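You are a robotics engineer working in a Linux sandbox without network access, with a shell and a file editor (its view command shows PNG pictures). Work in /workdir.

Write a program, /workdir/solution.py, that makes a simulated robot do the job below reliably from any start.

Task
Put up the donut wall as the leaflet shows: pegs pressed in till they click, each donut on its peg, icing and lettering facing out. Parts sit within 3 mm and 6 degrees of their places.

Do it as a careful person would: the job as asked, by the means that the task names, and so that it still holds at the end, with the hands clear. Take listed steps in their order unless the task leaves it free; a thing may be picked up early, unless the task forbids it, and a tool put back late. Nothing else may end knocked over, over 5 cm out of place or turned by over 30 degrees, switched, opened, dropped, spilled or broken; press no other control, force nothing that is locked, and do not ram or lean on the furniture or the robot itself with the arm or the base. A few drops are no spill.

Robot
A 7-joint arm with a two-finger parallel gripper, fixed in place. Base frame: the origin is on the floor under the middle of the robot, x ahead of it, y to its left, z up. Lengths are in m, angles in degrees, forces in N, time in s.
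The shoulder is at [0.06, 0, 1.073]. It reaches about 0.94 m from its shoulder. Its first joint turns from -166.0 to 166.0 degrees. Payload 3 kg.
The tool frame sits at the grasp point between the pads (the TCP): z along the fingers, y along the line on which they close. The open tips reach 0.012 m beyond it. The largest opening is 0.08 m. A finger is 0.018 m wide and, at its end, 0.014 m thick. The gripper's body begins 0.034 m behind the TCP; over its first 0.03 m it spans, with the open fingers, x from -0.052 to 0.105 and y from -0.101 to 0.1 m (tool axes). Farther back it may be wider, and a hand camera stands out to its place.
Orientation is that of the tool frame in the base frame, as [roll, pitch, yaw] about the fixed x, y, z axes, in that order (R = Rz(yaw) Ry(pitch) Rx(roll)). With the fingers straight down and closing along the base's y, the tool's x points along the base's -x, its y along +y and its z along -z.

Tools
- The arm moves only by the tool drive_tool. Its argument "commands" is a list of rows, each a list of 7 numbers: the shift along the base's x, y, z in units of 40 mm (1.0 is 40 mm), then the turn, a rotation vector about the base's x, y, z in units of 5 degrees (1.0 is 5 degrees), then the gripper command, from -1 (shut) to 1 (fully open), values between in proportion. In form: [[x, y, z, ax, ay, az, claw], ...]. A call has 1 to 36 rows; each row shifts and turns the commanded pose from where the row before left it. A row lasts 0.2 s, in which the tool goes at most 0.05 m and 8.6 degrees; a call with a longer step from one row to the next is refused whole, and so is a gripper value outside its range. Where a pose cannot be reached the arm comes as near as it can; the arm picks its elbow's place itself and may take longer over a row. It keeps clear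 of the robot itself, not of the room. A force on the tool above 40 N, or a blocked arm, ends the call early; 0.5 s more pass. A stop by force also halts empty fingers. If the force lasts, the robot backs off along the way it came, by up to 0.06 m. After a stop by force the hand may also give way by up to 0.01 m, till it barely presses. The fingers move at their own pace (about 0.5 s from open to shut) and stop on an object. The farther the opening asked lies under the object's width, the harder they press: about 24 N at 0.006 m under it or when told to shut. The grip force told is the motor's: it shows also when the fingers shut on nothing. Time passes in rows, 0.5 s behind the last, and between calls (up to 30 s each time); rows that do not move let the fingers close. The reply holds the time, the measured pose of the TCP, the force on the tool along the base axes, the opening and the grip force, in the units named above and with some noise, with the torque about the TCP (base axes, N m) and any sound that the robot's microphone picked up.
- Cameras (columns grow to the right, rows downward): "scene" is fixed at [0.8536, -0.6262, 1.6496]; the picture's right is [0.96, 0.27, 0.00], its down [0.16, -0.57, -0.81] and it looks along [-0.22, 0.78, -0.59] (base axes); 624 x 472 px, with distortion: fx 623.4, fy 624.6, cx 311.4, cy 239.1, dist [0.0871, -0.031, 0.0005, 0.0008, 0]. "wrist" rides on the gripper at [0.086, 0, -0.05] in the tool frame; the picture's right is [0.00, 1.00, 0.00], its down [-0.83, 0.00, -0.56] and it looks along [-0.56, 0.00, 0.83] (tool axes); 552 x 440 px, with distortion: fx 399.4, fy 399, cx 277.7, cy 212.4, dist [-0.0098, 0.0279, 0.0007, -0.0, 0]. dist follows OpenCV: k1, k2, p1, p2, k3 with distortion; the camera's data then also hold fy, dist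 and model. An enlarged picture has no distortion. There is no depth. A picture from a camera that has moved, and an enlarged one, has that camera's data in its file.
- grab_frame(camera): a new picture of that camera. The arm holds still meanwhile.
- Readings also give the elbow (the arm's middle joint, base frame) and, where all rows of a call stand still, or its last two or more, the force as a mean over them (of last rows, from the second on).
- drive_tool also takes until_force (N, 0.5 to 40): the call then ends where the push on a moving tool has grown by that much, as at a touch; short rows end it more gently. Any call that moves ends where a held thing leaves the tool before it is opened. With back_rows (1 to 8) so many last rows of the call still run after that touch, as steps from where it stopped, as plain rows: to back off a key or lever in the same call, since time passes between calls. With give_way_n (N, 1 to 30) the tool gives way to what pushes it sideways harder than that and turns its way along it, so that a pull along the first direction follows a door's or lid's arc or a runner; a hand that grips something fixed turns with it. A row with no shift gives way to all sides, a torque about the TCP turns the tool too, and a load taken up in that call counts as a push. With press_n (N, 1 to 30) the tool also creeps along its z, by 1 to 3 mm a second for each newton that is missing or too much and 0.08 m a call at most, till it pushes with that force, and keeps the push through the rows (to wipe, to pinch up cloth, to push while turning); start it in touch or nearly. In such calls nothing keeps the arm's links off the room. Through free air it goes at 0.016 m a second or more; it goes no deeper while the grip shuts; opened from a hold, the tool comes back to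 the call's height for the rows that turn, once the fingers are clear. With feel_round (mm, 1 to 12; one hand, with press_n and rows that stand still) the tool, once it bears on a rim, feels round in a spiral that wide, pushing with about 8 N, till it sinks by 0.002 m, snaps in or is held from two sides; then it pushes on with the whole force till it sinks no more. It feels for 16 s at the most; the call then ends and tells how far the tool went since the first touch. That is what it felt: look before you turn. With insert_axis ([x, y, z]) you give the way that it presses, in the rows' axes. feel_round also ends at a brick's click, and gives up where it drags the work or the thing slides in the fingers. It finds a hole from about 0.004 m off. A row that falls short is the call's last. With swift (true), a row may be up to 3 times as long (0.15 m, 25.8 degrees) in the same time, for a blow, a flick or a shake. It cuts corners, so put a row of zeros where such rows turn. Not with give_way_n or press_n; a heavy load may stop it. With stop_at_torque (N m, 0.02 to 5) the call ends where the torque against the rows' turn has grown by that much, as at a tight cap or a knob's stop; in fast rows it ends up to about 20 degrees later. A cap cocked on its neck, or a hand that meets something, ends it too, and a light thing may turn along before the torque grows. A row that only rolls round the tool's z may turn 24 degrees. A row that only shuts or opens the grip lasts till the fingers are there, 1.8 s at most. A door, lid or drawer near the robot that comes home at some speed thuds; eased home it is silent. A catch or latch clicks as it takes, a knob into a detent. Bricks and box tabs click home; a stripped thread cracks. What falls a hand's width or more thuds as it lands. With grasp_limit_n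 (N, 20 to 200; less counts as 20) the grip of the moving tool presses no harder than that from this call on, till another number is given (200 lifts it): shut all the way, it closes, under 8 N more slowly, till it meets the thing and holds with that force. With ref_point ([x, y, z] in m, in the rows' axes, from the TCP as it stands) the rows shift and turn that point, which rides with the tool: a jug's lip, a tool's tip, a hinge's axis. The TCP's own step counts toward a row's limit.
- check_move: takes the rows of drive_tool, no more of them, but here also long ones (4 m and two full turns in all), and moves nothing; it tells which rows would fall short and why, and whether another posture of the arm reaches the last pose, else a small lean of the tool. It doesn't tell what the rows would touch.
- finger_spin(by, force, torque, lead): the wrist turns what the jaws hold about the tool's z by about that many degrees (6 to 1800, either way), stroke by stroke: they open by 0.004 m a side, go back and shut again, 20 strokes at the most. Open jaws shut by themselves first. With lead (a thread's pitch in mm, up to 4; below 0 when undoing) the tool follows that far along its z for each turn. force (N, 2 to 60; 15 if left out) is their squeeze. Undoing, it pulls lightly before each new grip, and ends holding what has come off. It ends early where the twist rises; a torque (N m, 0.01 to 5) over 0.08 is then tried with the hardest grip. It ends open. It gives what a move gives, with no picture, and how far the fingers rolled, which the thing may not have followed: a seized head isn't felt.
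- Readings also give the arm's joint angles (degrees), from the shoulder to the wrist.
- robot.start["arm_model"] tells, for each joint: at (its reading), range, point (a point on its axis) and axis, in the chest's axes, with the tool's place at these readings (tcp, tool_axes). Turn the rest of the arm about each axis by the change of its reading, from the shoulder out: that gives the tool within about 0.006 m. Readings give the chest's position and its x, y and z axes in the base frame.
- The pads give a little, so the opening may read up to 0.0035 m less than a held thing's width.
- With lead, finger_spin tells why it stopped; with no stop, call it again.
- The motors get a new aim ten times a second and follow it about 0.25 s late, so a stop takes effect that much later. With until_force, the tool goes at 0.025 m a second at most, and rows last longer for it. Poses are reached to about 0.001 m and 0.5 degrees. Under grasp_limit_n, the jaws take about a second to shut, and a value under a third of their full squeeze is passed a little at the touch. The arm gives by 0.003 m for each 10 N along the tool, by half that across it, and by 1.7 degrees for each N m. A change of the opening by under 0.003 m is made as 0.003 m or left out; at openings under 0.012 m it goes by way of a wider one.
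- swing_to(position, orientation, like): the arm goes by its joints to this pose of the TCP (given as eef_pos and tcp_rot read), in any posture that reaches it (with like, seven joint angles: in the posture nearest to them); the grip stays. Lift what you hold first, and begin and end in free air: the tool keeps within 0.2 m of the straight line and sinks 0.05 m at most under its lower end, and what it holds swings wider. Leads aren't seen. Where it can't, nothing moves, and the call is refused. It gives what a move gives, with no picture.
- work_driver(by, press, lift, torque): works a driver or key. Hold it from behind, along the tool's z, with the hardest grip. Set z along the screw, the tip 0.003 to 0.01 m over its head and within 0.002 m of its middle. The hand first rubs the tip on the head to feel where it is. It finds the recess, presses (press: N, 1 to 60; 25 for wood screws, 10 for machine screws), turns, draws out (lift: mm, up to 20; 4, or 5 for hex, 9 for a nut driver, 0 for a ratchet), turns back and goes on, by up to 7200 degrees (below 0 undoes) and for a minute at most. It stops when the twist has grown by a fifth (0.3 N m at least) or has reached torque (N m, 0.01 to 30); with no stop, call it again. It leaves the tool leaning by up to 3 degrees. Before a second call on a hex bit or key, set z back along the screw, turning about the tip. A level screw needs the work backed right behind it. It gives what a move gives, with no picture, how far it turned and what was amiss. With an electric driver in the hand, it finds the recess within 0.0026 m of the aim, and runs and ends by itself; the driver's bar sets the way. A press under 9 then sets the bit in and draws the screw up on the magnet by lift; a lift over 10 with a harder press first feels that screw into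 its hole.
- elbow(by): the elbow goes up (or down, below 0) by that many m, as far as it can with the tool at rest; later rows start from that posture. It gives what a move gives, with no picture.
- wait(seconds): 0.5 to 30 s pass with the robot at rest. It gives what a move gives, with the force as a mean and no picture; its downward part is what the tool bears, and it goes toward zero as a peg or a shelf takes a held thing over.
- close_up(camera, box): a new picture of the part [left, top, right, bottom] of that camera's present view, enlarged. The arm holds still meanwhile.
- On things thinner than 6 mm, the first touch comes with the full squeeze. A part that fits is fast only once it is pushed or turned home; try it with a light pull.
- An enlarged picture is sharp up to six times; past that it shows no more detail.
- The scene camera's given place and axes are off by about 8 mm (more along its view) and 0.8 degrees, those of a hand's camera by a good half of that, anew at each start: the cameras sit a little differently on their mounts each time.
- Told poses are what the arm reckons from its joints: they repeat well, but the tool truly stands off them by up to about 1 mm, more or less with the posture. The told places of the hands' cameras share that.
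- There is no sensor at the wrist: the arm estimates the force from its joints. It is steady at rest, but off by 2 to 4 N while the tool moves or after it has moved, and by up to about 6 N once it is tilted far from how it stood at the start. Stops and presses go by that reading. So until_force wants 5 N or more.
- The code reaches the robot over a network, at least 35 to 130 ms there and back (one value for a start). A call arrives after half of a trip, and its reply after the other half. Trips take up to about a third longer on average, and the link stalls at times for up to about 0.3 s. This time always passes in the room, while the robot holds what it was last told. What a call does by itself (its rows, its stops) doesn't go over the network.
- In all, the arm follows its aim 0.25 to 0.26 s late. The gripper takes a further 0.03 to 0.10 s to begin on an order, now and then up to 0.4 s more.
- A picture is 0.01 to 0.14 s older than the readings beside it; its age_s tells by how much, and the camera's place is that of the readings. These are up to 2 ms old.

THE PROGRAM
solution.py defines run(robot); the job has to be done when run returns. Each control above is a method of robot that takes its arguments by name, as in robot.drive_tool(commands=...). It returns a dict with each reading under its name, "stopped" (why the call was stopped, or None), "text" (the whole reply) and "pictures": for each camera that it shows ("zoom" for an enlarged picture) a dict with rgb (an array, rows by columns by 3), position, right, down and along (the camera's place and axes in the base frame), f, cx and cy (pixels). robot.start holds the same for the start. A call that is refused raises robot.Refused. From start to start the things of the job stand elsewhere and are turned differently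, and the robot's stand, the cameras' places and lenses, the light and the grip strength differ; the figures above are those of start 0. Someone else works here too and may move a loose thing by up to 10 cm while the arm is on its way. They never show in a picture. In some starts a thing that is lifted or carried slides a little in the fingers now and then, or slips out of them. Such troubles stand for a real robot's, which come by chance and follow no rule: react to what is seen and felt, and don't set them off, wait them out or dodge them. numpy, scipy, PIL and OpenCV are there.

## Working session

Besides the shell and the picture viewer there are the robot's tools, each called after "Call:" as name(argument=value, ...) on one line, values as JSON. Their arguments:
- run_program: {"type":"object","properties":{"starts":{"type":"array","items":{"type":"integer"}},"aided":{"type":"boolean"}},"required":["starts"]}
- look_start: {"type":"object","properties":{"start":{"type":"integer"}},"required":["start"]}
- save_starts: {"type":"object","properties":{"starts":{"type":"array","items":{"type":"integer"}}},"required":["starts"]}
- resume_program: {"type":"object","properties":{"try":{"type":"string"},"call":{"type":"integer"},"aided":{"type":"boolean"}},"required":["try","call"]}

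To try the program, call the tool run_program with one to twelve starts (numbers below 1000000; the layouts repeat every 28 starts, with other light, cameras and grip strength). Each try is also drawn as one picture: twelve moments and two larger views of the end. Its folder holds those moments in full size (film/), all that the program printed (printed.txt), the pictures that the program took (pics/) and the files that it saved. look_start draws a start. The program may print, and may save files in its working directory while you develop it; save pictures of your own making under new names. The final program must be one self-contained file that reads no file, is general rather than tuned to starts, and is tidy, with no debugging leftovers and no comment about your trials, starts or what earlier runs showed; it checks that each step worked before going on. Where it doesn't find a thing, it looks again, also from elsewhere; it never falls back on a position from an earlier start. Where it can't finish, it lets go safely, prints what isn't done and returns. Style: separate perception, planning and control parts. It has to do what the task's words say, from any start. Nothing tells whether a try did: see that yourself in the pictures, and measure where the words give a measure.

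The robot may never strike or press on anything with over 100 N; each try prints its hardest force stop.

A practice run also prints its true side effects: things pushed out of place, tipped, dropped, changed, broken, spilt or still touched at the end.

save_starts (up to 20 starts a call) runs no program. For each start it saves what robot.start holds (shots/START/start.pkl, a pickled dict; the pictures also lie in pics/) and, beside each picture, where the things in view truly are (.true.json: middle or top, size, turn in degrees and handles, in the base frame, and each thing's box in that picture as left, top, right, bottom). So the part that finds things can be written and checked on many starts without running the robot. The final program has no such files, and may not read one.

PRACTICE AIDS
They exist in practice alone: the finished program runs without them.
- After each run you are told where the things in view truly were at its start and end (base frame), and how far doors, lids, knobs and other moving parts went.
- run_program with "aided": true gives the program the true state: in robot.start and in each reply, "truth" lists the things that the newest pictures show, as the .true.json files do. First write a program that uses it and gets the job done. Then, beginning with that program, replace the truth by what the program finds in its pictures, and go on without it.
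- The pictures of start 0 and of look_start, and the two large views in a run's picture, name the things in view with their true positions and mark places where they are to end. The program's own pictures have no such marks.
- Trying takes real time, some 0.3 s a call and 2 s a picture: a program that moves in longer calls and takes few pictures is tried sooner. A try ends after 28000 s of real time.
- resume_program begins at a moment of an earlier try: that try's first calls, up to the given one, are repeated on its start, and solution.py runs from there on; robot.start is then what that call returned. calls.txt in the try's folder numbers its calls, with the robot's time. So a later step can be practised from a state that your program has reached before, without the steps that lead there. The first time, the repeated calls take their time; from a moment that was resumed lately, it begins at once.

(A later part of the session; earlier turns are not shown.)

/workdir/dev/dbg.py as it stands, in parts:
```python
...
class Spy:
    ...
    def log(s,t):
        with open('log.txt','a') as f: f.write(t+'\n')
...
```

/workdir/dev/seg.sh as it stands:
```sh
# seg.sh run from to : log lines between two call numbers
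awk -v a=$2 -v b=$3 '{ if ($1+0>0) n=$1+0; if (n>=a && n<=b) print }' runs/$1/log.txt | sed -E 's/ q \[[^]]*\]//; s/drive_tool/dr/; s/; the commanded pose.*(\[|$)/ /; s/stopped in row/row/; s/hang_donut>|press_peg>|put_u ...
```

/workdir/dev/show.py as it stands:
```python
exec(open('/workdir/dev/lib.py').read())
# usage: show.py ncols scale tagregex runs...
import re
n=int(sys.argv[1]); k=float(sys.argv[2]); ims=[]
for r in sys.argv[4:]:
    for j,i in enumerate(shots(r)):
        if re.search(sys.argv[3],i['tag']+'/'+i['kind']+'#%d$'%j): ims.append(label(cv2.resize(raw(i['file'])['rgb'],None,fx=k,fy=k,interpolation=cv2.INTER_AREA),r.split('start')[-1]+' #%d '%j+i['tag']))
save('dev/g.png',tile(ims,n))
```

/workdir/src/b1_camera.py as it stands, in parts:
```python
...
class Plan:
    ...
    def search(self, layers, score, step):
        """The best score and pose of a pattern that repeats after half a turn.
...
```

```bash
cd /workdir && sh dev/seg.sh 021_start44 244 300 150 | grep -v "swing_to"; sh dev/seg.sh 021_start38 480 492 150
```

```text
244 dr  t 367 p [0.4486, 0.0172, 0.7882] F [-1.5, 0.6, -1.3] op 0.0704 g 0.1  
245 dr {'until_force': 9} t 369 p [0.4524, 0.0128, 0.7596] F [0.3, 0.4, -3.0] op 0.0704 g 0.1  
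246 dr  t 370 p [0.4524, 0.0128, 0.7596] F [0.3, 0.4, -3.1] op 0.0704 g 0.0  
247 dr  t 371 p [0.4523, 0.0129, 0.7591] F [0.6, 0.2, -2.0] op 0.0584 g 0.1  
248 dr  t 372 p [0.4524, 0.0129, 0.7592] F [0.7, 0.2, -2.0] op 0.0460 g 5.6  
## clasp 0.046 5.6
249 PIC #42 true_up>take_donut>clasp
250 dr  t 372 p [0.4524, 0.0129, 0.7592] F [0.5, 0.2, -1.8] op 0.0468 g 0.3 row 1: the held thing left the tool 
251 PIC #43 true_up>take_donut>move>toward>_drive>_note
## slid [ 3.3  1.6 -1.6] 0.95
252 dr  t 373 p [0.4524, 0.0128, 0.7645] F [-2.0, 0.6, -2.2] op 0.0468 g 0.0 row 2: the held thing left the tool 
253 PIC #44 true_up>take_donut>move>toward>_drive>_note
## slid [ 2.5 -3.1 -1.6] 0.94
254 dr  t 375 p [0.4524, 0.0127, 0.7791] F [-0.5, 1.7, -1.9] op 0.0464 g 0.1 row 3: the held thing left the tool 
255 PIC #45 true_up>take_donut>move>toward>_drive>_note
## slid [ 1.4 -7.7 21. ] 0.36
## hang_donut: it slipped out of the fingers
256 wait {'seconds': 2} t 378 p [0.4525, 0.0126, 0.7791] F [-0.6, 1.3, -1.7] op 0.0464 g 0.0  
257 PIC #46 true_up
258 PIC #47 true_up
260 PIC #48 true_up>find_a_donut>close_views>view
263 PIC #49 true_up>find_a_donut>close_views>view
267 PIC #50 true_up>take_donut
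268 dr  t 395 p [0.5339, 0.0857, 0.7914] F [-2.8, 0.1, -0.8] op 0.0704 g 0.1  
269 dr {'until_force': 9} t 397 p [0.5338, 0.0849, 0.7615] F [-0.3, 0.7, -1.3] op 0.0704 g 0.1  
270 dr  t 398 p [0.5337, 0.0849, 0.7616] F [-0.4, 0.8, -1.4] op 0.0704 g 0.0  
271 dr  t 398 p [0.5337, 0.0849, 0.7616] F [-0.4, 0.6, -1.4] op 0.0584 g 0.1  
272 dr  t 400 p [0.5337, 0.0849, 0.7617] F [-0.3, 1.0, -0.9] op 0.0460 g 1.8 row 1: the held thing left the tool 
## clasp 0.046 1.8
273 PIC #51 true_up>take_donut>clasp
274 dr  t 401 p [0.5338, 0.0847, 0.7898] F [-1.4, 0.9, -2.1] op 0.0464 g 0.0 row 4: the held thing left the tool 
275 PIC #52 true_up>take_donut>move>toward>_drive>_note
## slid [-1.4  0.5 16. ] 0.14
## hang_donut: it slipped out of the fingers
276 wait {'seconds': 2} t 404 p [0.5338, 0.0848, 0.7899] F [-1.4, 1.1, -1.9] op 0.0464 g 0.1  
277 PIC #53 true_up
278 PIC #54 true_up
280 PIC #55 true_up>find_a_donut>survey>view
283 PIC #56 true_up>find_a_donut>close_views>view
285 PIC #57 true_up>find_a_donut>close_views>view
287 PIC #58 true_up>take_donut
288 dr  t 420 p [0.4502, 0.0188, 0.7877] F [-0.9, 0.8, -2.3] op 0.0696 g 0.1  
289 dr {'until_force': 9} t 422 p [0.4543, 0.0141, 0.7586] F [-0.9, 1.6, -0.7] op 0.0696 g 0.1  
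290 dr  t 422 p [0.4543, 0.0141, 0.7588] F [-1.1, 1.6, -0.7] op 0.0696 g 0.0  
291 dr  t 423 p [0.4543, 0.0142, 0.7588] F [-1.1, 1.6, -0.7] op 0.0576 g 0.0  
292 dr  t 424 p [0.4543, 0.0142, 0.7588] F [-1.0, 1.5, -0.8] op 0.0464 g 0.3 row 1: the held thing left the tool 
293 dr  t 426 p [0.4543, 0.0141, 0.7588] F [-1.1, 1.6, -0.6] op 0.0392 g 14.2 row 1: the held thing left the tool 
## clasp 0.0392 14.2
294 PIC #59 true_up>take_donut>clasp
295 dr  t 428 p [0.4541, 0.0143, 0.8186] F [-0.7, 0.9, -2.3] op 0.0432 g 0.1  
296 PIC #60 true_up>take_donut>move>toward>_drive>_note
## slid [-8.5 -1.9 -1.8] 0.23
## hang_donut: it slipped out of the fingers
297 wait {'seconds': 2} t 430 p [0.4541, 0.0142, 0.8187] F [-0.5, 0.8, -2.5] op 0.0432 g 0.1  
298 PIC #61 true_up
299 PIC #62 true_up
480 swing_to  t 674 p [0.2824, 0.4564, 0.8416] F [-0.1, 6.9, -0.9] op 0.0638 g 0.1  
481 PIC #98 true_up>move_donut
## wall [-0.6 -1.3 -0.8] [0.1 0.3 0. ]
482 dr  t 675 p [0.3133, 0.4826, 0.8358] F [-0.5, 5.7, -0.4] op 0.0667 g 0.0  
483 dr {'until_force': 9} t 677 p [0.3334, 0.5038, 0.8289] F [1.1, 5.4, -2.5] op 0.0667 g 0.1  
484 dr  t 677 p [0.3333, 0.5038, 0.8289] F [1.1, 5.4, -2.4] op 0.0667 g 0.0  
485 dr  t 678 p [0.3333, 0.5038, 0.8289] F [1.1, 5.4, -2.5] op 0.0577 g 0.0  
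486 dr  t 680 p [0.3336, 0.5037, 0.8292] F [1.2, 5.4, -2.8] op 0.0420 g 17.6 row 1: the held thing left the tool 
## clasp 0.042 17.6
487 PIC #99 true_up>move_donut>clasp
488 dr  t 681 p [0.3336, 0.5035, 0.8316] F [0.7, 5.9, -2.9] op 0.0473 g 1.5  
489 dr  t 682 p [0.3342, 0.5042, 0.8315] F [1.1, 6.4, -3.0] op 0.0467 g 2.6  
490 PIC #100 true_up>move_donut>release_donut
## slid [ 1.7  1.2 -1.6] 0.9
491 dr  t 683 p [0.3352, 0.5054, 0.831] F [1.1, 6.1, -2.1] op 0.0467 g 1.7  
492 dr  t 684 p [0.3351, 0.5053, 0.8301] F [1.4, 6.1, -0.8] op 0.0467 g 2.0  
```

```bash
cd /workdir && python dev/show.py 6 0.55 '#(4[0-9]|5[0-9]|6[0-3])$' runs/021_start44; cp dev/g.png dev/a.png; cat dev/e9.py; sed -n 1,200p runs/020_start33/log.txt | cut -c1-130 | sed -E 's/ q \[[^]]*\]?//' | head -70
```

```text
import json
def run(robot):
    x=X(robot); T={}
    x.log=lambda t:None
    def keep():
        for t in x.last.get('truth',[]): T[(t['name'],tuple(np.round(t['centre'],2)))]=t
    x.last=robot.start; keep()
    x.go(x.p+[0,0,1.15-x.p[2]],x.R)
    for az in (40,5,70,95):
        p,R=view(np.array([0.06,0,0.74])+0.6*hd(az),az,76,0.58)
        q=best(p,R,np.radians([az,-20,0,110,0,60,0])); swq(x,q); x.pic(); keep()
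        if az==5:
            L=[t for t in T.values() if 'leaflet' in t['name']]
            if L:
                c=np.array(L[0]['centre']); a=np.degrees(np.arctan2(c[1],c[0]-0.06))
                p,R=view(c,a,45,0.52); q=best(p,R,x.q); swq(x,q); x.pic(); keep(); zoom_on(x,'wrist',c-[0,0,0.05],0.09)
    json.dump(list(T.values()),open('truth.json','w'))Traceback (most recent call last):
  File "/workdir/dev/show.py", line 8, in <module>
    save('dev/g.png',tile(ims,n))
                     ~~~~^^^^^^^
  File "<string>", line 10, in tile
ValueError: max() iterable argument is empty
sed: can't read runs/020_start33/log.txt: No such file or directory
```

View /workdir/dev/a.png

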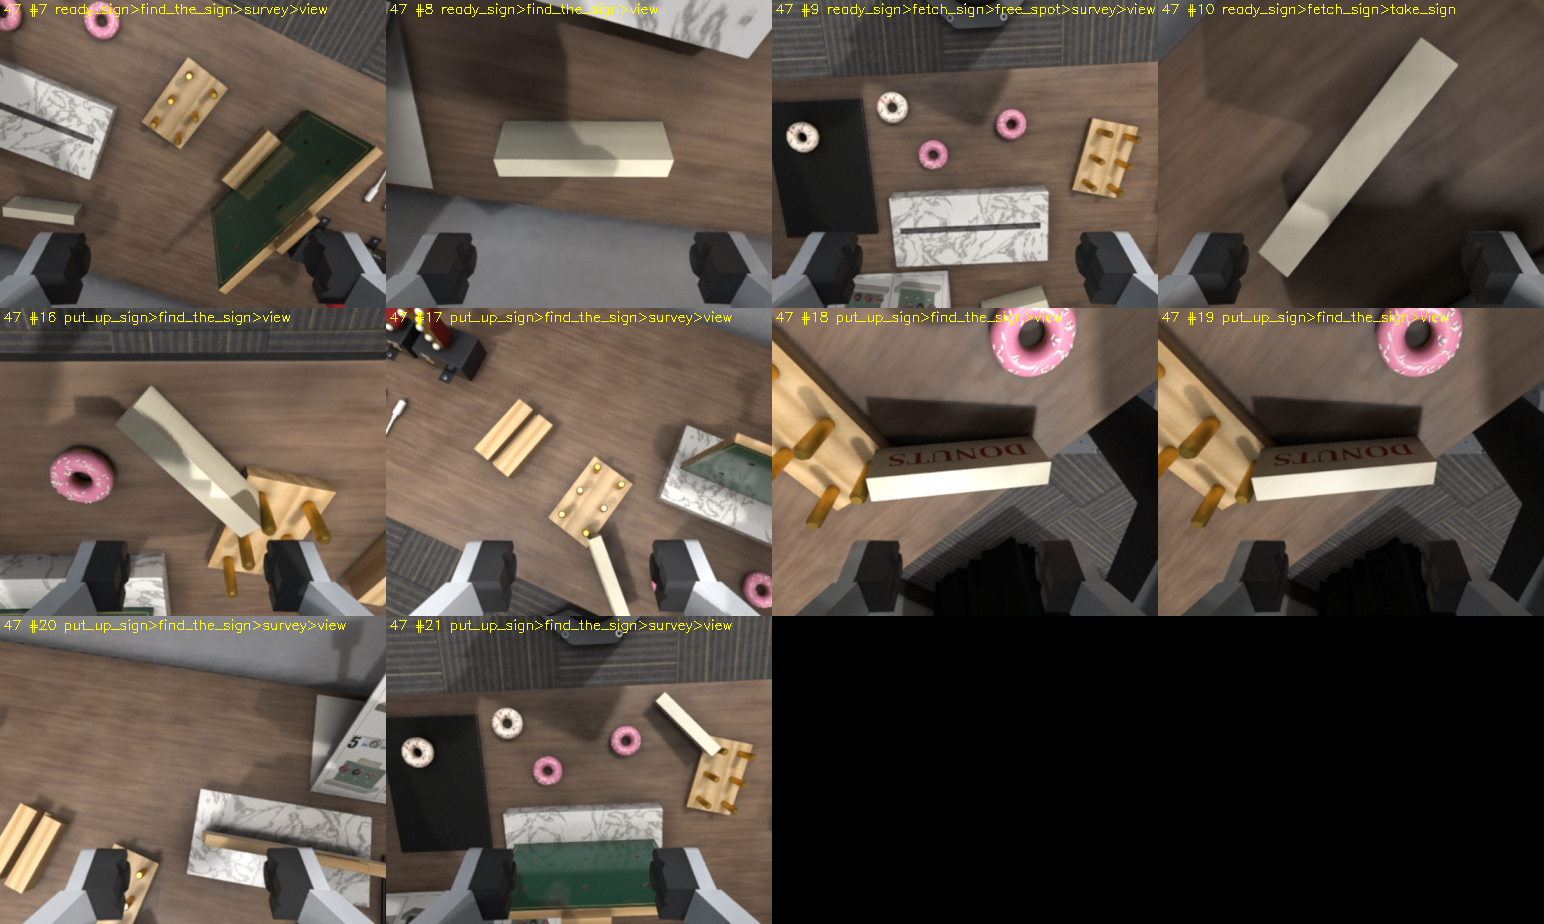

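```bash
cd /workdir && python dev/show.py 6 0.55 '#(41|42|43|44|45|47|50|51|52|58|59|60)\b' runs/021_start44; ls runs/020_start33; cat runs/020_start33/printed.txt | head -60; ls -d runs/0[01]*start12 ; for r in runs/016_start12 runs/017_start12 runs/018_start12; do echo $r; head -50 $r/printed.txt | cut -c1-200; done
```

```text
calls.txt
film
film.png
pics
printed.txt
solution.py
ask 0.0570 (0.0583, 0.1, False) (0.0583, 0.0) (0.0583, 0.1)
ask 0.0480 (0.0458, 3.7, True) (0.0483, 31.5) (0.0483, 2.8)
ask 0.0570 (0.057, 0.1, False) (0.057, 0.1) (0.057, 0.0)
ask 0.0470 (0.0473, 1.2, False) (0.0477, 3.0) (0.0473, 1.7)
ask 0.0570 (0.0574, 0.1, False) (0.0574, 0.0) (0.0574, 0.0)
ask 0.0460 (0.0464, 9.4, False) (0.0473, 2.5) (0.0458, 1.7)
ask 0.0570 (0.0568, 0.1, False) (0.0568, 0.2) (0.0568, 0.0)
ask 0.0450 (0.0452, 2.1, False) (0.0452, 2.1) (0.0452, 1.8)
ask 0.0570 (0.0572, 0.1, False) (0.0572, 0.0) (0.0572, 0.0)
ask 0.0440 (0.0448, 1.9, False) (0.0446, 1.9) (0.0445, 2.2)
ask 0.0700 (0.0695, 0.1, False) (0.0695, 0.0) (0.0695, 0.1)
ask 0.0570 (0.0576, 0.1, False) (0.0576, 0.0) (0.0576, 0.0)
ask 0.0000 (0.0365, 16.0, False) (0.0304, 13.2) (0.0264, 19.2)
ask 0.0700 (0.0701, 0.1, False) (0.0701, 0.0) (0.0701, 0.1)
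runs/015_start12
runs/016_start12
runs/017_start12
runs/018_start12
runs/016_start12
FAIL Trouble('found no way for the arm')
runs/017_start12
ask 0.0570 (0.0572, 0.1, False) (0.0572, 0.0)
ask 0.0520 (0.0504, 1.3, False) (0.0502, 0.5)
ask 0.0570 (0.0572, 0.0, False) (0.0572, 0.0)
ask 0.0510 (0.05, 1.4, False) (0.05, 0.6)
ask 0.0570 (0.0571, 0.1, False) (0.0571, 0.1)
ask 0.0500 (0.0491, 1.6, True) (0.0491, 1.5)
ask 0.0570 (0.0571, 0.0, False) (0.0571, 0.0)
ask 0.0490 (0.0475, 2.8, True) (0.0473, 2.4)
ask 0.0570 (0.0572, 0.1, False) (0.0572, 0.0)
ask 0.0490 (0.0473, 3.3, True) (0.0473, 2.1)
ask 0.0570 (0.0572, 0.2, False) (0.0572, 0.2)
ask 0.0480 (0.0475, 0.8, True) (0.0484, 1.2)
ask 0.0570 (0.0574, 0.1, False) (0.0574, 0.0)
ask 0.0480 (0.0477, 0.0, True) (0.0482, 1.3)
ask 0.0570 (0.0572, 0.0, False) (0.0572, 0.1)
ask 0.0530 (0.0533, 0.0, False) (0.0533, 0.0)
ask 0.0500 (0.0497, 2.0, False) (0.0493, 1.3)
ask 0.0490 (0.0493, 0.4, False) (0.0493, 0.6)
ask 0.0570 (0.0572, 0.1, False) (0.0572, 0.0)
ask 0.0540 (0.0544, 0.1, False) (0.0544, 0.1)
ask 0.0510 (0.0493, 1.1, False) (0.0493, 1.0)
ask 0.0480 (0.0482, 0.2, True) (0.0425, 11.8)
ask 0.0570 (0.0569, 0.0, False) (0.0569, 0.0)
ask 0.0470 (0.0475, 2.0, False) (0.0475, 2.5)
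ask 0.0570 (0.0574, 0.0, False) (0.0574, 0.1)
ask 0.0500 (0.0499, 1.3, True) (0.0499, 1.1)
ask 0.0700 (0.07, 0.0, False) (0.07, 0.1)
runs/018_start12
start [([0.338, 0.507, 0.906], 91), ([0.398, 0.448, 0.906], 90), ([0.458, 0.387, 0.905], 93)] [([0.415, 0.463, 0.856], 90)] [4.3 2.3 2. ] False [0.3954 0.3234 0.9093]
before push [([0.338, 0.507, 0.906], 91), ([0.398, 0.448, 0.906], 90), ([0.458, 0.387, 0.905], 93)] [([0.415, 0.463, 0.856], 90)] [ 3.36 -1.07  1.11] False [0.4113 0.342  0.9041]
pushed [([0.342, 0.511, 0.906], 89), ([0.401, 0.451, 0.907], 89), ([0.461, 0.391, 0.906], 91)] [([0.417, 0.466, 0.856], 88)] [ 1.4 -1.4  1.4] False [0.4342 0.3646 0.9047]
after push [([0.338, 0.507, 0.906], 91), ([0.398, 0.448, 0.906], 90), ([0.458, 0.387, 0.905], 93)] [([0.415, 0.463, 0.856], 90)] [4.7 1.9 1.9] False [0.4128 0.3418 0.9037]
gripped [([0.338, 0.508, 0.906], 91), ([0.398, 0.448, 0.906], 90), ([0.458, 0.387, 0.905], 93)] [([0.415, 0.464, 0.856], 90)] [5.2  2.85 3.05] False [0.4488 0.3769 0.9037]
down 3 [([0.338, 0.507, 0.906], 91), ([0.398, 0.448, 0.906], 90), ([0.458, 0.387, 0.905], 94)] [([0.414, 0.464, 0.856], 90)] [4.  0.6 9.1] False [0.4486 0.3768 0.9032]
released [([0.338, 0.507, 0.906], 91), ([0.398, 0.448, 0.906], 90), ([0.458, 0.387, 0.905], 93)] [([0.414, 0.464, 0.856], 90)] [3.68 2.01 1.42] False [0.4485 0.3768 0.9032]
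up 3 [([0.337, 0.508, 0.906], 91), ([0.397, 0.448, 0.907], 91), ([0.457, 0.388, 0.907], 93)] [([0.414, 0.464, 0.858], 90)] [ 1.8  2.1 -1.2] False [0.4477 0.3768 0.9058]
released [([0.339, 0.507, 0.906], 91), ([0.399, 0.447, 0.906], 91), ([0.459, 0.387, 0.905], 93)] [([0.415, 0.463, 0.856], 90)] [3.99 2.67 1.55] False [0.4483 0.3768 0.9056]
pulled [([0.335, 0.505, 0.905], 92), ([0.395, 0.446, 0.905], 92), ([0.455, 0.385, 0.905], 93)] [([0.412, 0.462, 0.856], 92)] [6.4 0.2 1.5] False [0.4453 0.374  0.9034]
released [([0.335, 0.505, 0.905], 92), ([0.395, 0.446, 0.905], 92), ([0.455, 0.385, 0.905], 93)] [([0.412, 0.462, 0.856], 92)] [3.5 1.2 1.6] False [0.3989 0.3272 0.9037]
before push [([0.335, 0.505, 0.905], 92), ([0.395, 0.446, 0.905], 92), ([0.455, 0.385, 0.905], 93)] [([0.412, 0.462, 0.856], 92)] [4.53 1.32 1.61] False [0.3529 0.4016 0.9035]
pushed [([0.341, 0.511, 0.906], 89), ([0.401, 0.451, 0.906], 90), ([0.461, 0.391, 0.906], 90)] [([0.416, 0.466, 0.856], 88)] [3.5 0.3 1.9] False [0.3747 0.4245 0.904 ]
after push [([0.338, 0.508, 0.906], 91), ([0.397, 0.448, 0.905], 92), ([0.458, 0.388, 0.906], 91)] [([0.414, 0.464, 0.856], 90)] [3.1 2.9 1.6] False [0.3525 0.4014 0.9037]
gripped [([0.338, 0.508, 0.906], 91), ([0.398, 0.448, 0.905], 92), ([0.458, 0.387, 0.906], 91)] [([0.414, 0.464, 0.856], 90)] [3.28 1.87 3.48] False [0.3885 0.4369 0.9041]
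down 3 [([0.338, 0.508, 0.906], 91), ([0.398, 0.448, 0.905], 93), ([0.458, 0.387, 0.906], 91)] [([0.414, 0.464, 0.856], 90)] [3.2 1.9 9.2] False [0.3886 0.4368 0.9029]
released [([0.338, 0.508, 0.906], 91), ([0.398, 0.448, 0.905], 94), ([0.458, 0.387, 0.906], 91)] [([0.414, 0.464, 0.856], 90)] [3.34 2.57 2.03] False [0.3886 0.4368 0.9027]
up 3 [([0.338, 0.508, 0.907], 91), ([0.398, 0.447, 0.906], 93), ([0.458, 0.387, 0.907], 91)] [([0.414, 0.464, 0.858], 90)] [ 4.6  1.6 -1.9] False [0.3885 0.4368 0.9056]
released [([0.338, 0.508, 0.906], 91), ([0.398, 0.447, 0.905], 93), ([0.458, 0.387, 0.905], 92)] [([0.414, 0.464, 0.856], 90)] [5.79 2.8  1.16] False [0.3885 0.4369 0.906 ]
pulled [([0.336, 0.505, 0.905], 93), ([0.395, 0.445, 0.905], 93), ([0.456, 0.385, 0.905], 93)] [([0.413, 0.462, 0.856], 92)] [2.7 2.6 2.5] False [0.386  0.4345 0.9041]
released [([0.336, 0.505, 0.905], 93), ([0.395, 0.445, 0.905], 93), ([0.456, 0.385, 0.905], 93)] [([0.413, 0.462, 0.856], 92)] [5.3 2.6 1.1] False [0.3385 0.3869 0.9037]
```

View /workdir/dev/g.png

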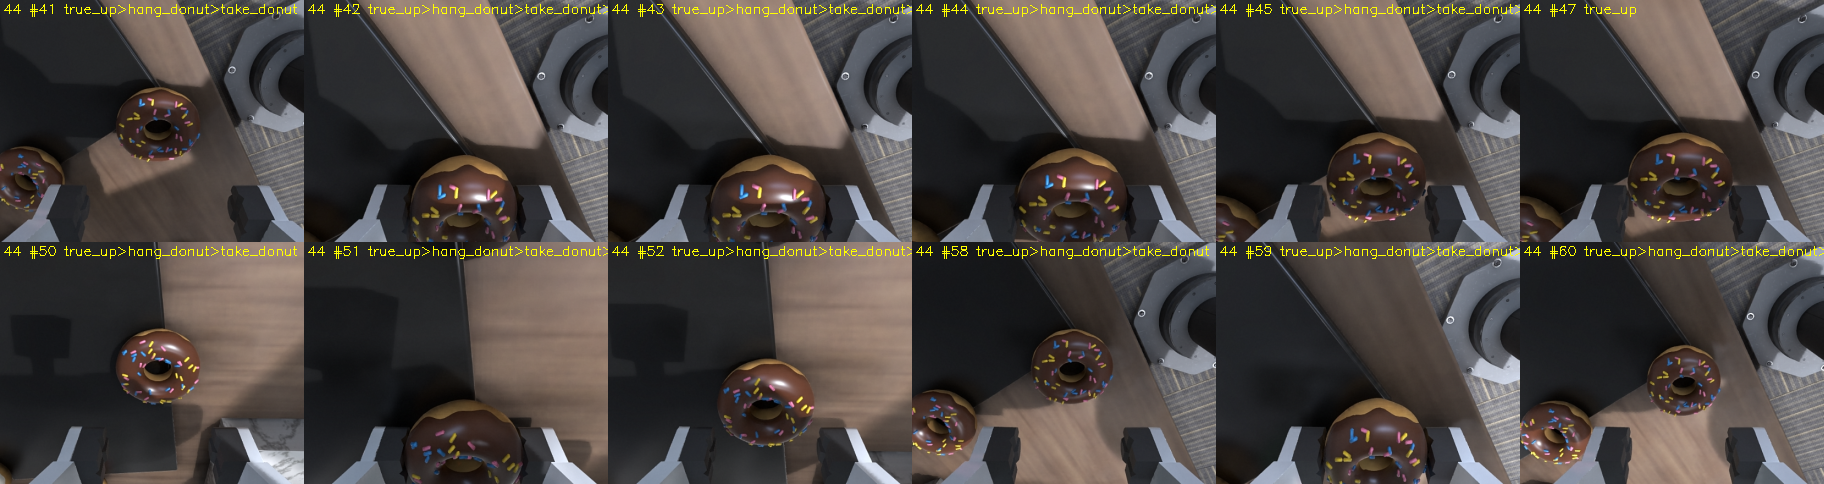

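```bash
cd /workdir && cat > dev/t43.py <<'EOF'
import sys,re
for r in sys.argv[1:]:
    print('==',r); cur=None
    for l in open(r+'/log.txt'):
        m=re.search(r't (\d+) p .* op ([\d.]+) g ([\d.]+)',l)
        if not m: continue
        op,g=float(m.group(2)),float(m.group(3))
        if 0.056<op<0.0595: cur=[]; continue
        if cur is None: continue
        if op>0.06 or len(cur)>11: print(' '.join(cur)); cur=None; continue
        cur.append('%.1f/%.1f%s%s'%(op*1000,g,'!' if 'left the tool' in l else '','T' if 'thud' in l else ''))
EOF
python dev/t43.py runs/019_start{28,29,30,31,32,33,34,35} runs/021_start{36,37,38}
```

```text
== runs/019_start28
49.8/2.7 49.8/2.2 49.7/1.7 49.7/1.9 49.6/2.3 49.7/1.5 49.6/2.0 49.7/1.6 49.6/1.3 49.6/1.7
49.3/2.0 49.7/3.9 49.3/2.2 49.7/3.4 49.1/1.7! 49.1/1.5 49.1/1.7 49.1/2.3 49.3/1.5 49.1/2.4 49.6/2.9 49.6/2.9
49.7/2.2 49.7/2.3 49.6/2.6 49.6/0.0!T 49.6/0.1 49.6/0.0 49.6/0.1 49.6/0.1 49.6/0.1 49.6/0.1
49.6/0.6! 49.3/0.2 49.3/0.0 49.3/0.2 49.3/0.1 49.3/0.0 49.3/0.1 49.3/0.1 49.3/0.0
49.0/1.9! 49.0/1.5 49.0/1.9 49.0/1.6 49.0/1.2 49.0/1.2
49.4/1.2 49.3/1.3 49.3/1.1 49.4/1.6 49.3/1.5 49.4/1.4 49.1/0.7 49.6/1.5
49.1/0.5! 49.4/1.7 49.3/1.3 49.4/2.2 49.3/1.2 49.3/1.0 49.3/1.2 49.6/2.0
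49.1/0.0! 49.7/1.6 49.7/2.3 49.7/1.5 49.7/1.6 49.7/1.7 49.7/2.0 49.7/1.7 49.7/1.8
49.1/2.1 49.1/1.6! 49.1/1.9 49.1/1.9 49.1/1.4 49.1/1.7 49.1/1.2 49.1/1.2 49.1/2.2 49.1/2.2
== runs/019_start29
48.9/1.4! 49.4/2.1 49.4/2.1 49.4/1.5 49.4/1.7 49.4/1.2 49.4/1.6 49.4/1.8 49.4/2.0 49.4/1.8 49.4/1.7
49.4/0.1! 49.1/1.0 49.1/0.6 49.1/1.0 49.1/0.8 49.1/1.1 49.1/0.7 49.1/0.6 50.7/5.6 49.9/3.1
49.4/2.8 49.4/1.7 49.4/1.7 49.4/1.6 49.4/1.8 49.4/1.9 49.4/1.6 49.4/2.0 49.1/1.9
49.4/0.0! 49.1/1.1 49.1/0.8 49.1/1.0 49.1/0.7 49.1/0.8 49.1/0.9
49.1/0.0! 49.1/0.1 49.1/0.1 49.1/0.0 49.1/0.0 49.1/0.0 49.1/0.0 49.1/0.0 49.1/0.0 49.1/0.1 49.1/0.1 49.1/0.2
48.9/0.0! 49.7/2.0 49.4/1.9 49.4/1.2 49.4/1.6 49.4/1.0 49.4/1.2 49.4/1.0 49.4/1.4 49.7/2.4 49.9/2.8
49.4/2.2 49.9/3.1 49.4/2.7 49.1/1.3! 49.1/2.3 49.1/2.0 49.4/2.5 49.1/1.2
== runs/019_start30
49.6/2.5 49.6/2.4 49.6/2.0 49.6/2.4 49.6/2.7 49.6/3.3 49.6/2.0 49.6/2.3 49.6/1.9 49.6/2.5
49.6/3.5 49.6/3.2 49.3/1.9 49.3/1.8 49.3/1.7 49.3/1.9 49.3/2.0 49.3/1.9 49.3/1.7
50.3/3.7 50.3/3.2 49.0/0.0! 49.0/0.1T 49.0/0.0 49.0/0.0 49.0/0.1 49.0/0.0 49.0/0.1 49.0/0.0
49.6/1.5 49.6/1.4 49.6/2.0 49.6/1.5 49.6/1.7 49.6/1.2 49.6/1.5 49.6/2.0
46.6/2.1! 49.6/1.9 49.3/1.3 49.3/0.9 49.3/1.3 49.3/1.3 49.3/1.2 49.3/0.4 49.3/1.2 49.3/0.8
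49.3/0.0! 49.6/2.0 49.6/1.0 49.6/2.3 49.6/1.9 49.6/2.0 49.6/1.6 49.6/2.4
49.6/2.7 49.6/2.7 49.3/2.4 49.0/1.6! 49.3/1.9 49.6/2.9 49.6/3.3 49.6/2.1 49.6/2.8
== runs/019_start31
47.5/3.2! 47.3/2.3 47.3/2.1 47.3/2.3 47.3/2.1 47.3/1.6 47.3/2.9 47.3/2.1 47.2/1.4
47.9/1.7! 47.9/2.0 47.9/2.5 47.9/1.8 47.9/2.2 47.9/2.3 47.9/2.7 47.9/2.3
49.1/1.9 49.1/1.8! 49.1/2.1 49.1/2.1 49.1/2.1 49.1/1.9 49.1/1.8 49.1/2.3 49.1/2.0 49.1/1.4
48.2/3.7! 48.4/3.8 48.4/4.8 48.1/2.7 48.2/3.5 48.1/2.8 48.2/3.4
49.5/1.4 49.3/0.0! 49.3/2.3 49.3/1.2 49.3/1.2 49.3/1.2 49.3/1.4 49.3/1.3 49.3/1.6 49.3/1.9 49.3/2.0 49.3/2.2
== runs/019_start32
47.5/2.8! 47.3/2.1 47.4/2.6 47.3/1.8 47.3/2.0 47.3/2.2 47.3/1.5 47.3/2.1 47.3/2.4 47.3/2.1
49.3/0.1! 48.6/0.0 48.6/0.0 48.6/0.0 48.6/0.0 48.6/0.1 48.6/0.0 48.6/0.0 48.6/0.1 48.6/0.1
49.5/2.5 49.6/3.4 49.6/3.7 49.6/2.9 49.6/3.0 49.6/2.5 49.6/2.8 49.6/3.5 49.6/3.5 49.6/2.6
48.8/0.1! 49.4/2.0 49.4/2.0 49.3/1.6 49.3/1.5 49.4/1.3 49.4/1.8 49.3/1.9 49.4/2.0 49.4/1.8 49.5/2.2
48.7/0.9! 49.3/1.5 49.3/1.3 49.3/1.6 49.3/1.3 49.3/0.9 49.3/0.5
48.7/0.1! 49.8/4.0 49.2/1.4! 49.0/1.1 49.2/1.4 49.1/1.9 49.4/2.4 49.1/1.7! 49.3/1.3
47.0/3.3! 47.9/2.0 47.9/1.8 47.9/2.5 47.9/2.0 47.9/2.3 47.9/2.4 47.9/2.3 47.9/2.7 47.9/2.2 47.9/2.9
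== runs/019_start33
49.6/1.7 49.6/2.1 49.6/1.3 49.6/1.4 49.6/1.9 49.6/1.6 49.6/1.6 49.6/1.8 49.6/1.6 49.8/2.7 49.6/2.5
48.6/4.5! 50.2/4.7 50.3/5.1 50.2/4.4 50.0/4.7 50.0/4.3 50.2/4.6 50.2/4.7 50.2/4.9 50.2/4.9 50.0/4.5
49.2/0.9 49.4/1.8 49.4/1.3 49.4/2.0 49.2/1.8 49.4/2.3 49.2/1.8 49.2/1.1 49.4/2.5 49.4/1.4 49.4/1.6 49.4/1.6
46.5/3.6! 49.2/0.1 49.2/0.1 49.2/0.1 49.2/0.0 49.2/0.1 49.2/0.1 49.2/0.0 49.2/0.0 49.2/0.0 49.2/0.1 49.2/0.1
49.6/1.7 49.6/1.4 49.6/1.6 49.6/1.7 49.6/1.6 49.6/1.8 49.6/1.8 49.6/2.0 49.6/1.7
48.8/4.8! 49.6/3.0 49.4/1.9 49.4/1.8 49.4/1.7 49.4/2.0 49.4/2.5 49.2/1.1 49.6/2.0 49.6/2.2
== runs/019_start34
50.0/3.0 51.6/6.0 50.2/4.3 49.4/1.9! 48.9/0.7 49.4/1.8 49.1/1.0 49.1/1.3
50.5/2.6 50.5/2.8 50.5/3.1 50.5/2.5 50.5/3.1 50.5/3.1 50.5/3.1 50.5/3.3 50.5/2.8
49.7/2.3 49.4/2.0 49.4/1.3 49.4/1.7 49.4/1.6 49.4/1.9 49.4/2.0 49.4/1.8 49.7/2.4
49.4/2.1 49.7/2.4 49.7/2.3 49.4/2.8 49.4/2.5 49.4/1.8 49.4/2.0 49.4/1.9 49.4/1.4 49.4/0.9 49.4/2.0 49.4/1.2
50.5/2.7 50.2/2.1 50.0/1.5 50.0/2.1 50.0/2.0 50.0/1.8 50.0/1.7 50.0/2.0 50.0/1.7 50.0/1.9 48.9/0.0! 49.7/0.9
== runs/019_start35
== runs/021_start36
48.0/5.7 48.4/6.8 47.6/3.6 47.6/4.5 47.6/5.6 46.8/2.9 47.2/2.8 47.6/4.1 47.2/3.5 46.8/2.2
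47.2/4.4! 46.8/3.4 46.4/2.2! 46.4/2.1 46.8/2.7 46.8/4.2 46.8/3.2 46.8/2.6 47.6/5.2
46.0/8.8 44.9/4.7! 45.6/6.9 47.6/0.0T 47.6/0.1 47.6/0.1 47.6/0.0 47.6/0.1 47.6/0.2 47.6/0.0 47.6/0.0 47.6/0.1
47.6/2.8 47.2/2.8 47.2/1.9 47.2/2.1 47.6/2.6 47.6/4.1 47.2/2.4 47.2/2.3 47.2/2.7 47.6/4.1
48.0/4.9 48.0/5.0 47.6/3.6 47.2/2.5 47.2/2.0 47.2/1.8 47.6/3.7 47.2/2.8
47.6/2.9 47.2/2.3 47.2/1.9 47.2/2.4 47.2/3.1 47.2/2.6
47.2/2.8 46.8/2.2 46.8/1.8 46.8/2.0 46.8/1.8 46.8/2.1
47.2/2.7! 46.8/1.3 46.8/1.9 46.8/1.3 46.8/1.5
47.2/0.0! 43.3/3.3 43.3/3.3! 43.3/3.9 43.3/3.6 43.3/3.4 43.3/3.3 43.3/3.6 43.3/3.5 43.3/3.4 43.3/3.5 43.3/3.8
== runs/021_start37
48.5/5.2 47.0/4.2 46.6/3.3! 46.6/3.4 46.6/3.2 46.6/2.9! 46.6/3.1 46.6/3.4 46.6/2.9! 46.6/2.7 46.6/3.7 46.6/3.0
47.0/0.2! 42.2/20.7 44.4/3.4! 44.4/5.5 44.4/5.7 43.7/3.0 43.7/2.6 43.7/3.1 43.7/3.4 43.7/2.9 44.0/4.5
44.0/18.0 47.7/3.1! 47.4/3.0 47.7/3.9 47.4/2.2 47.4/1.9 47.4/1.6 47.0/1.1 47.4/2.0
47.7/3.6 47.4/3.2 47.4/3.7 47.4/2.6 47.4/2.9 47.4/3.4 47.4/2.5 47.4/2.6
47.0/3.9 46.6/3.2 47.0/3.4
41.4/11.9! 47.0/2.0 46.6/0.0! 46.6/0.1 46.6/0.1 46.6/0.1 46.6/0.0 46.6/0.0
47.7/3.1 47.7/2.6 47.7/2.4 47.7/2.5 47.7/2.6 47.7/2.8 47.7/3.3 47.7/2.9 47.7/3.2 47.7/2.9
== runs/021_start38
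46.7/3.2 46.4/2.3! 46.4/2.2 46.4/2.7 46.4/2.1 46.4/2.3 46.4/2.2 46.4/2.7 46.4/2.6 46.4/3.1 46.4/2.1
47.3/1.5 47.0/1.8 47.0/2.2 47.0/1.8 47.0/1.9 47.0/2.2 47.0/1.3 47.0/2.1 47.0/1.6
47.0/2.9 47.0/3.4 46.7/1.6 46.7/2.6 46.7/1.8 46.7/2.1 46.7/1.6 46.7/1.7
47.6/2.9 47.6/3.0 47.0/2.7! 46.1/0.1T 46.1/0.1 46.1/0.0 46.1/0.0 46.1/0.1 46.1/0.1 46.1/0.0 46.1/0.2 46.1/0.2
47.0/3.3 47.0/2.4 47.0/2.5 47.0/2.7 47.0/3.1 47.0/2.3 47.0/2.4 47.0/2.7
46.1/3.6 46.1/3.2! 46.1/2.9 46.1/3.3 46.1/3.3 46.1/3.3 46.1/3.9 46.1/3.2 46.1/3.1 46.1/3.4 46.1/3.1 46.1/3.1
46.7/2.7 46.7/2.5 47.0/2.9 46.7/1.8 46.7/3.1 46.7/2.3 46.7/2.2 46.7/2.4
47.3/3.1! 47.0/2.5 47.0/2.0 47.0/2.2 47.0/2.4 47.0/2.7
46.7/2.3 46.7/2.4 46.7/2.0
44.4/2.6! 46.7/1.5 46.7/1.6 46.7/0.9
42.0/17.6! 47.3/1.5 46.7/2.6 46.7/1.7 46.7/2.0
47.3/2.0 47.3/1.9 47.3/2.7
47.0/2.2 47.0/1.8 47.0/1.9
```

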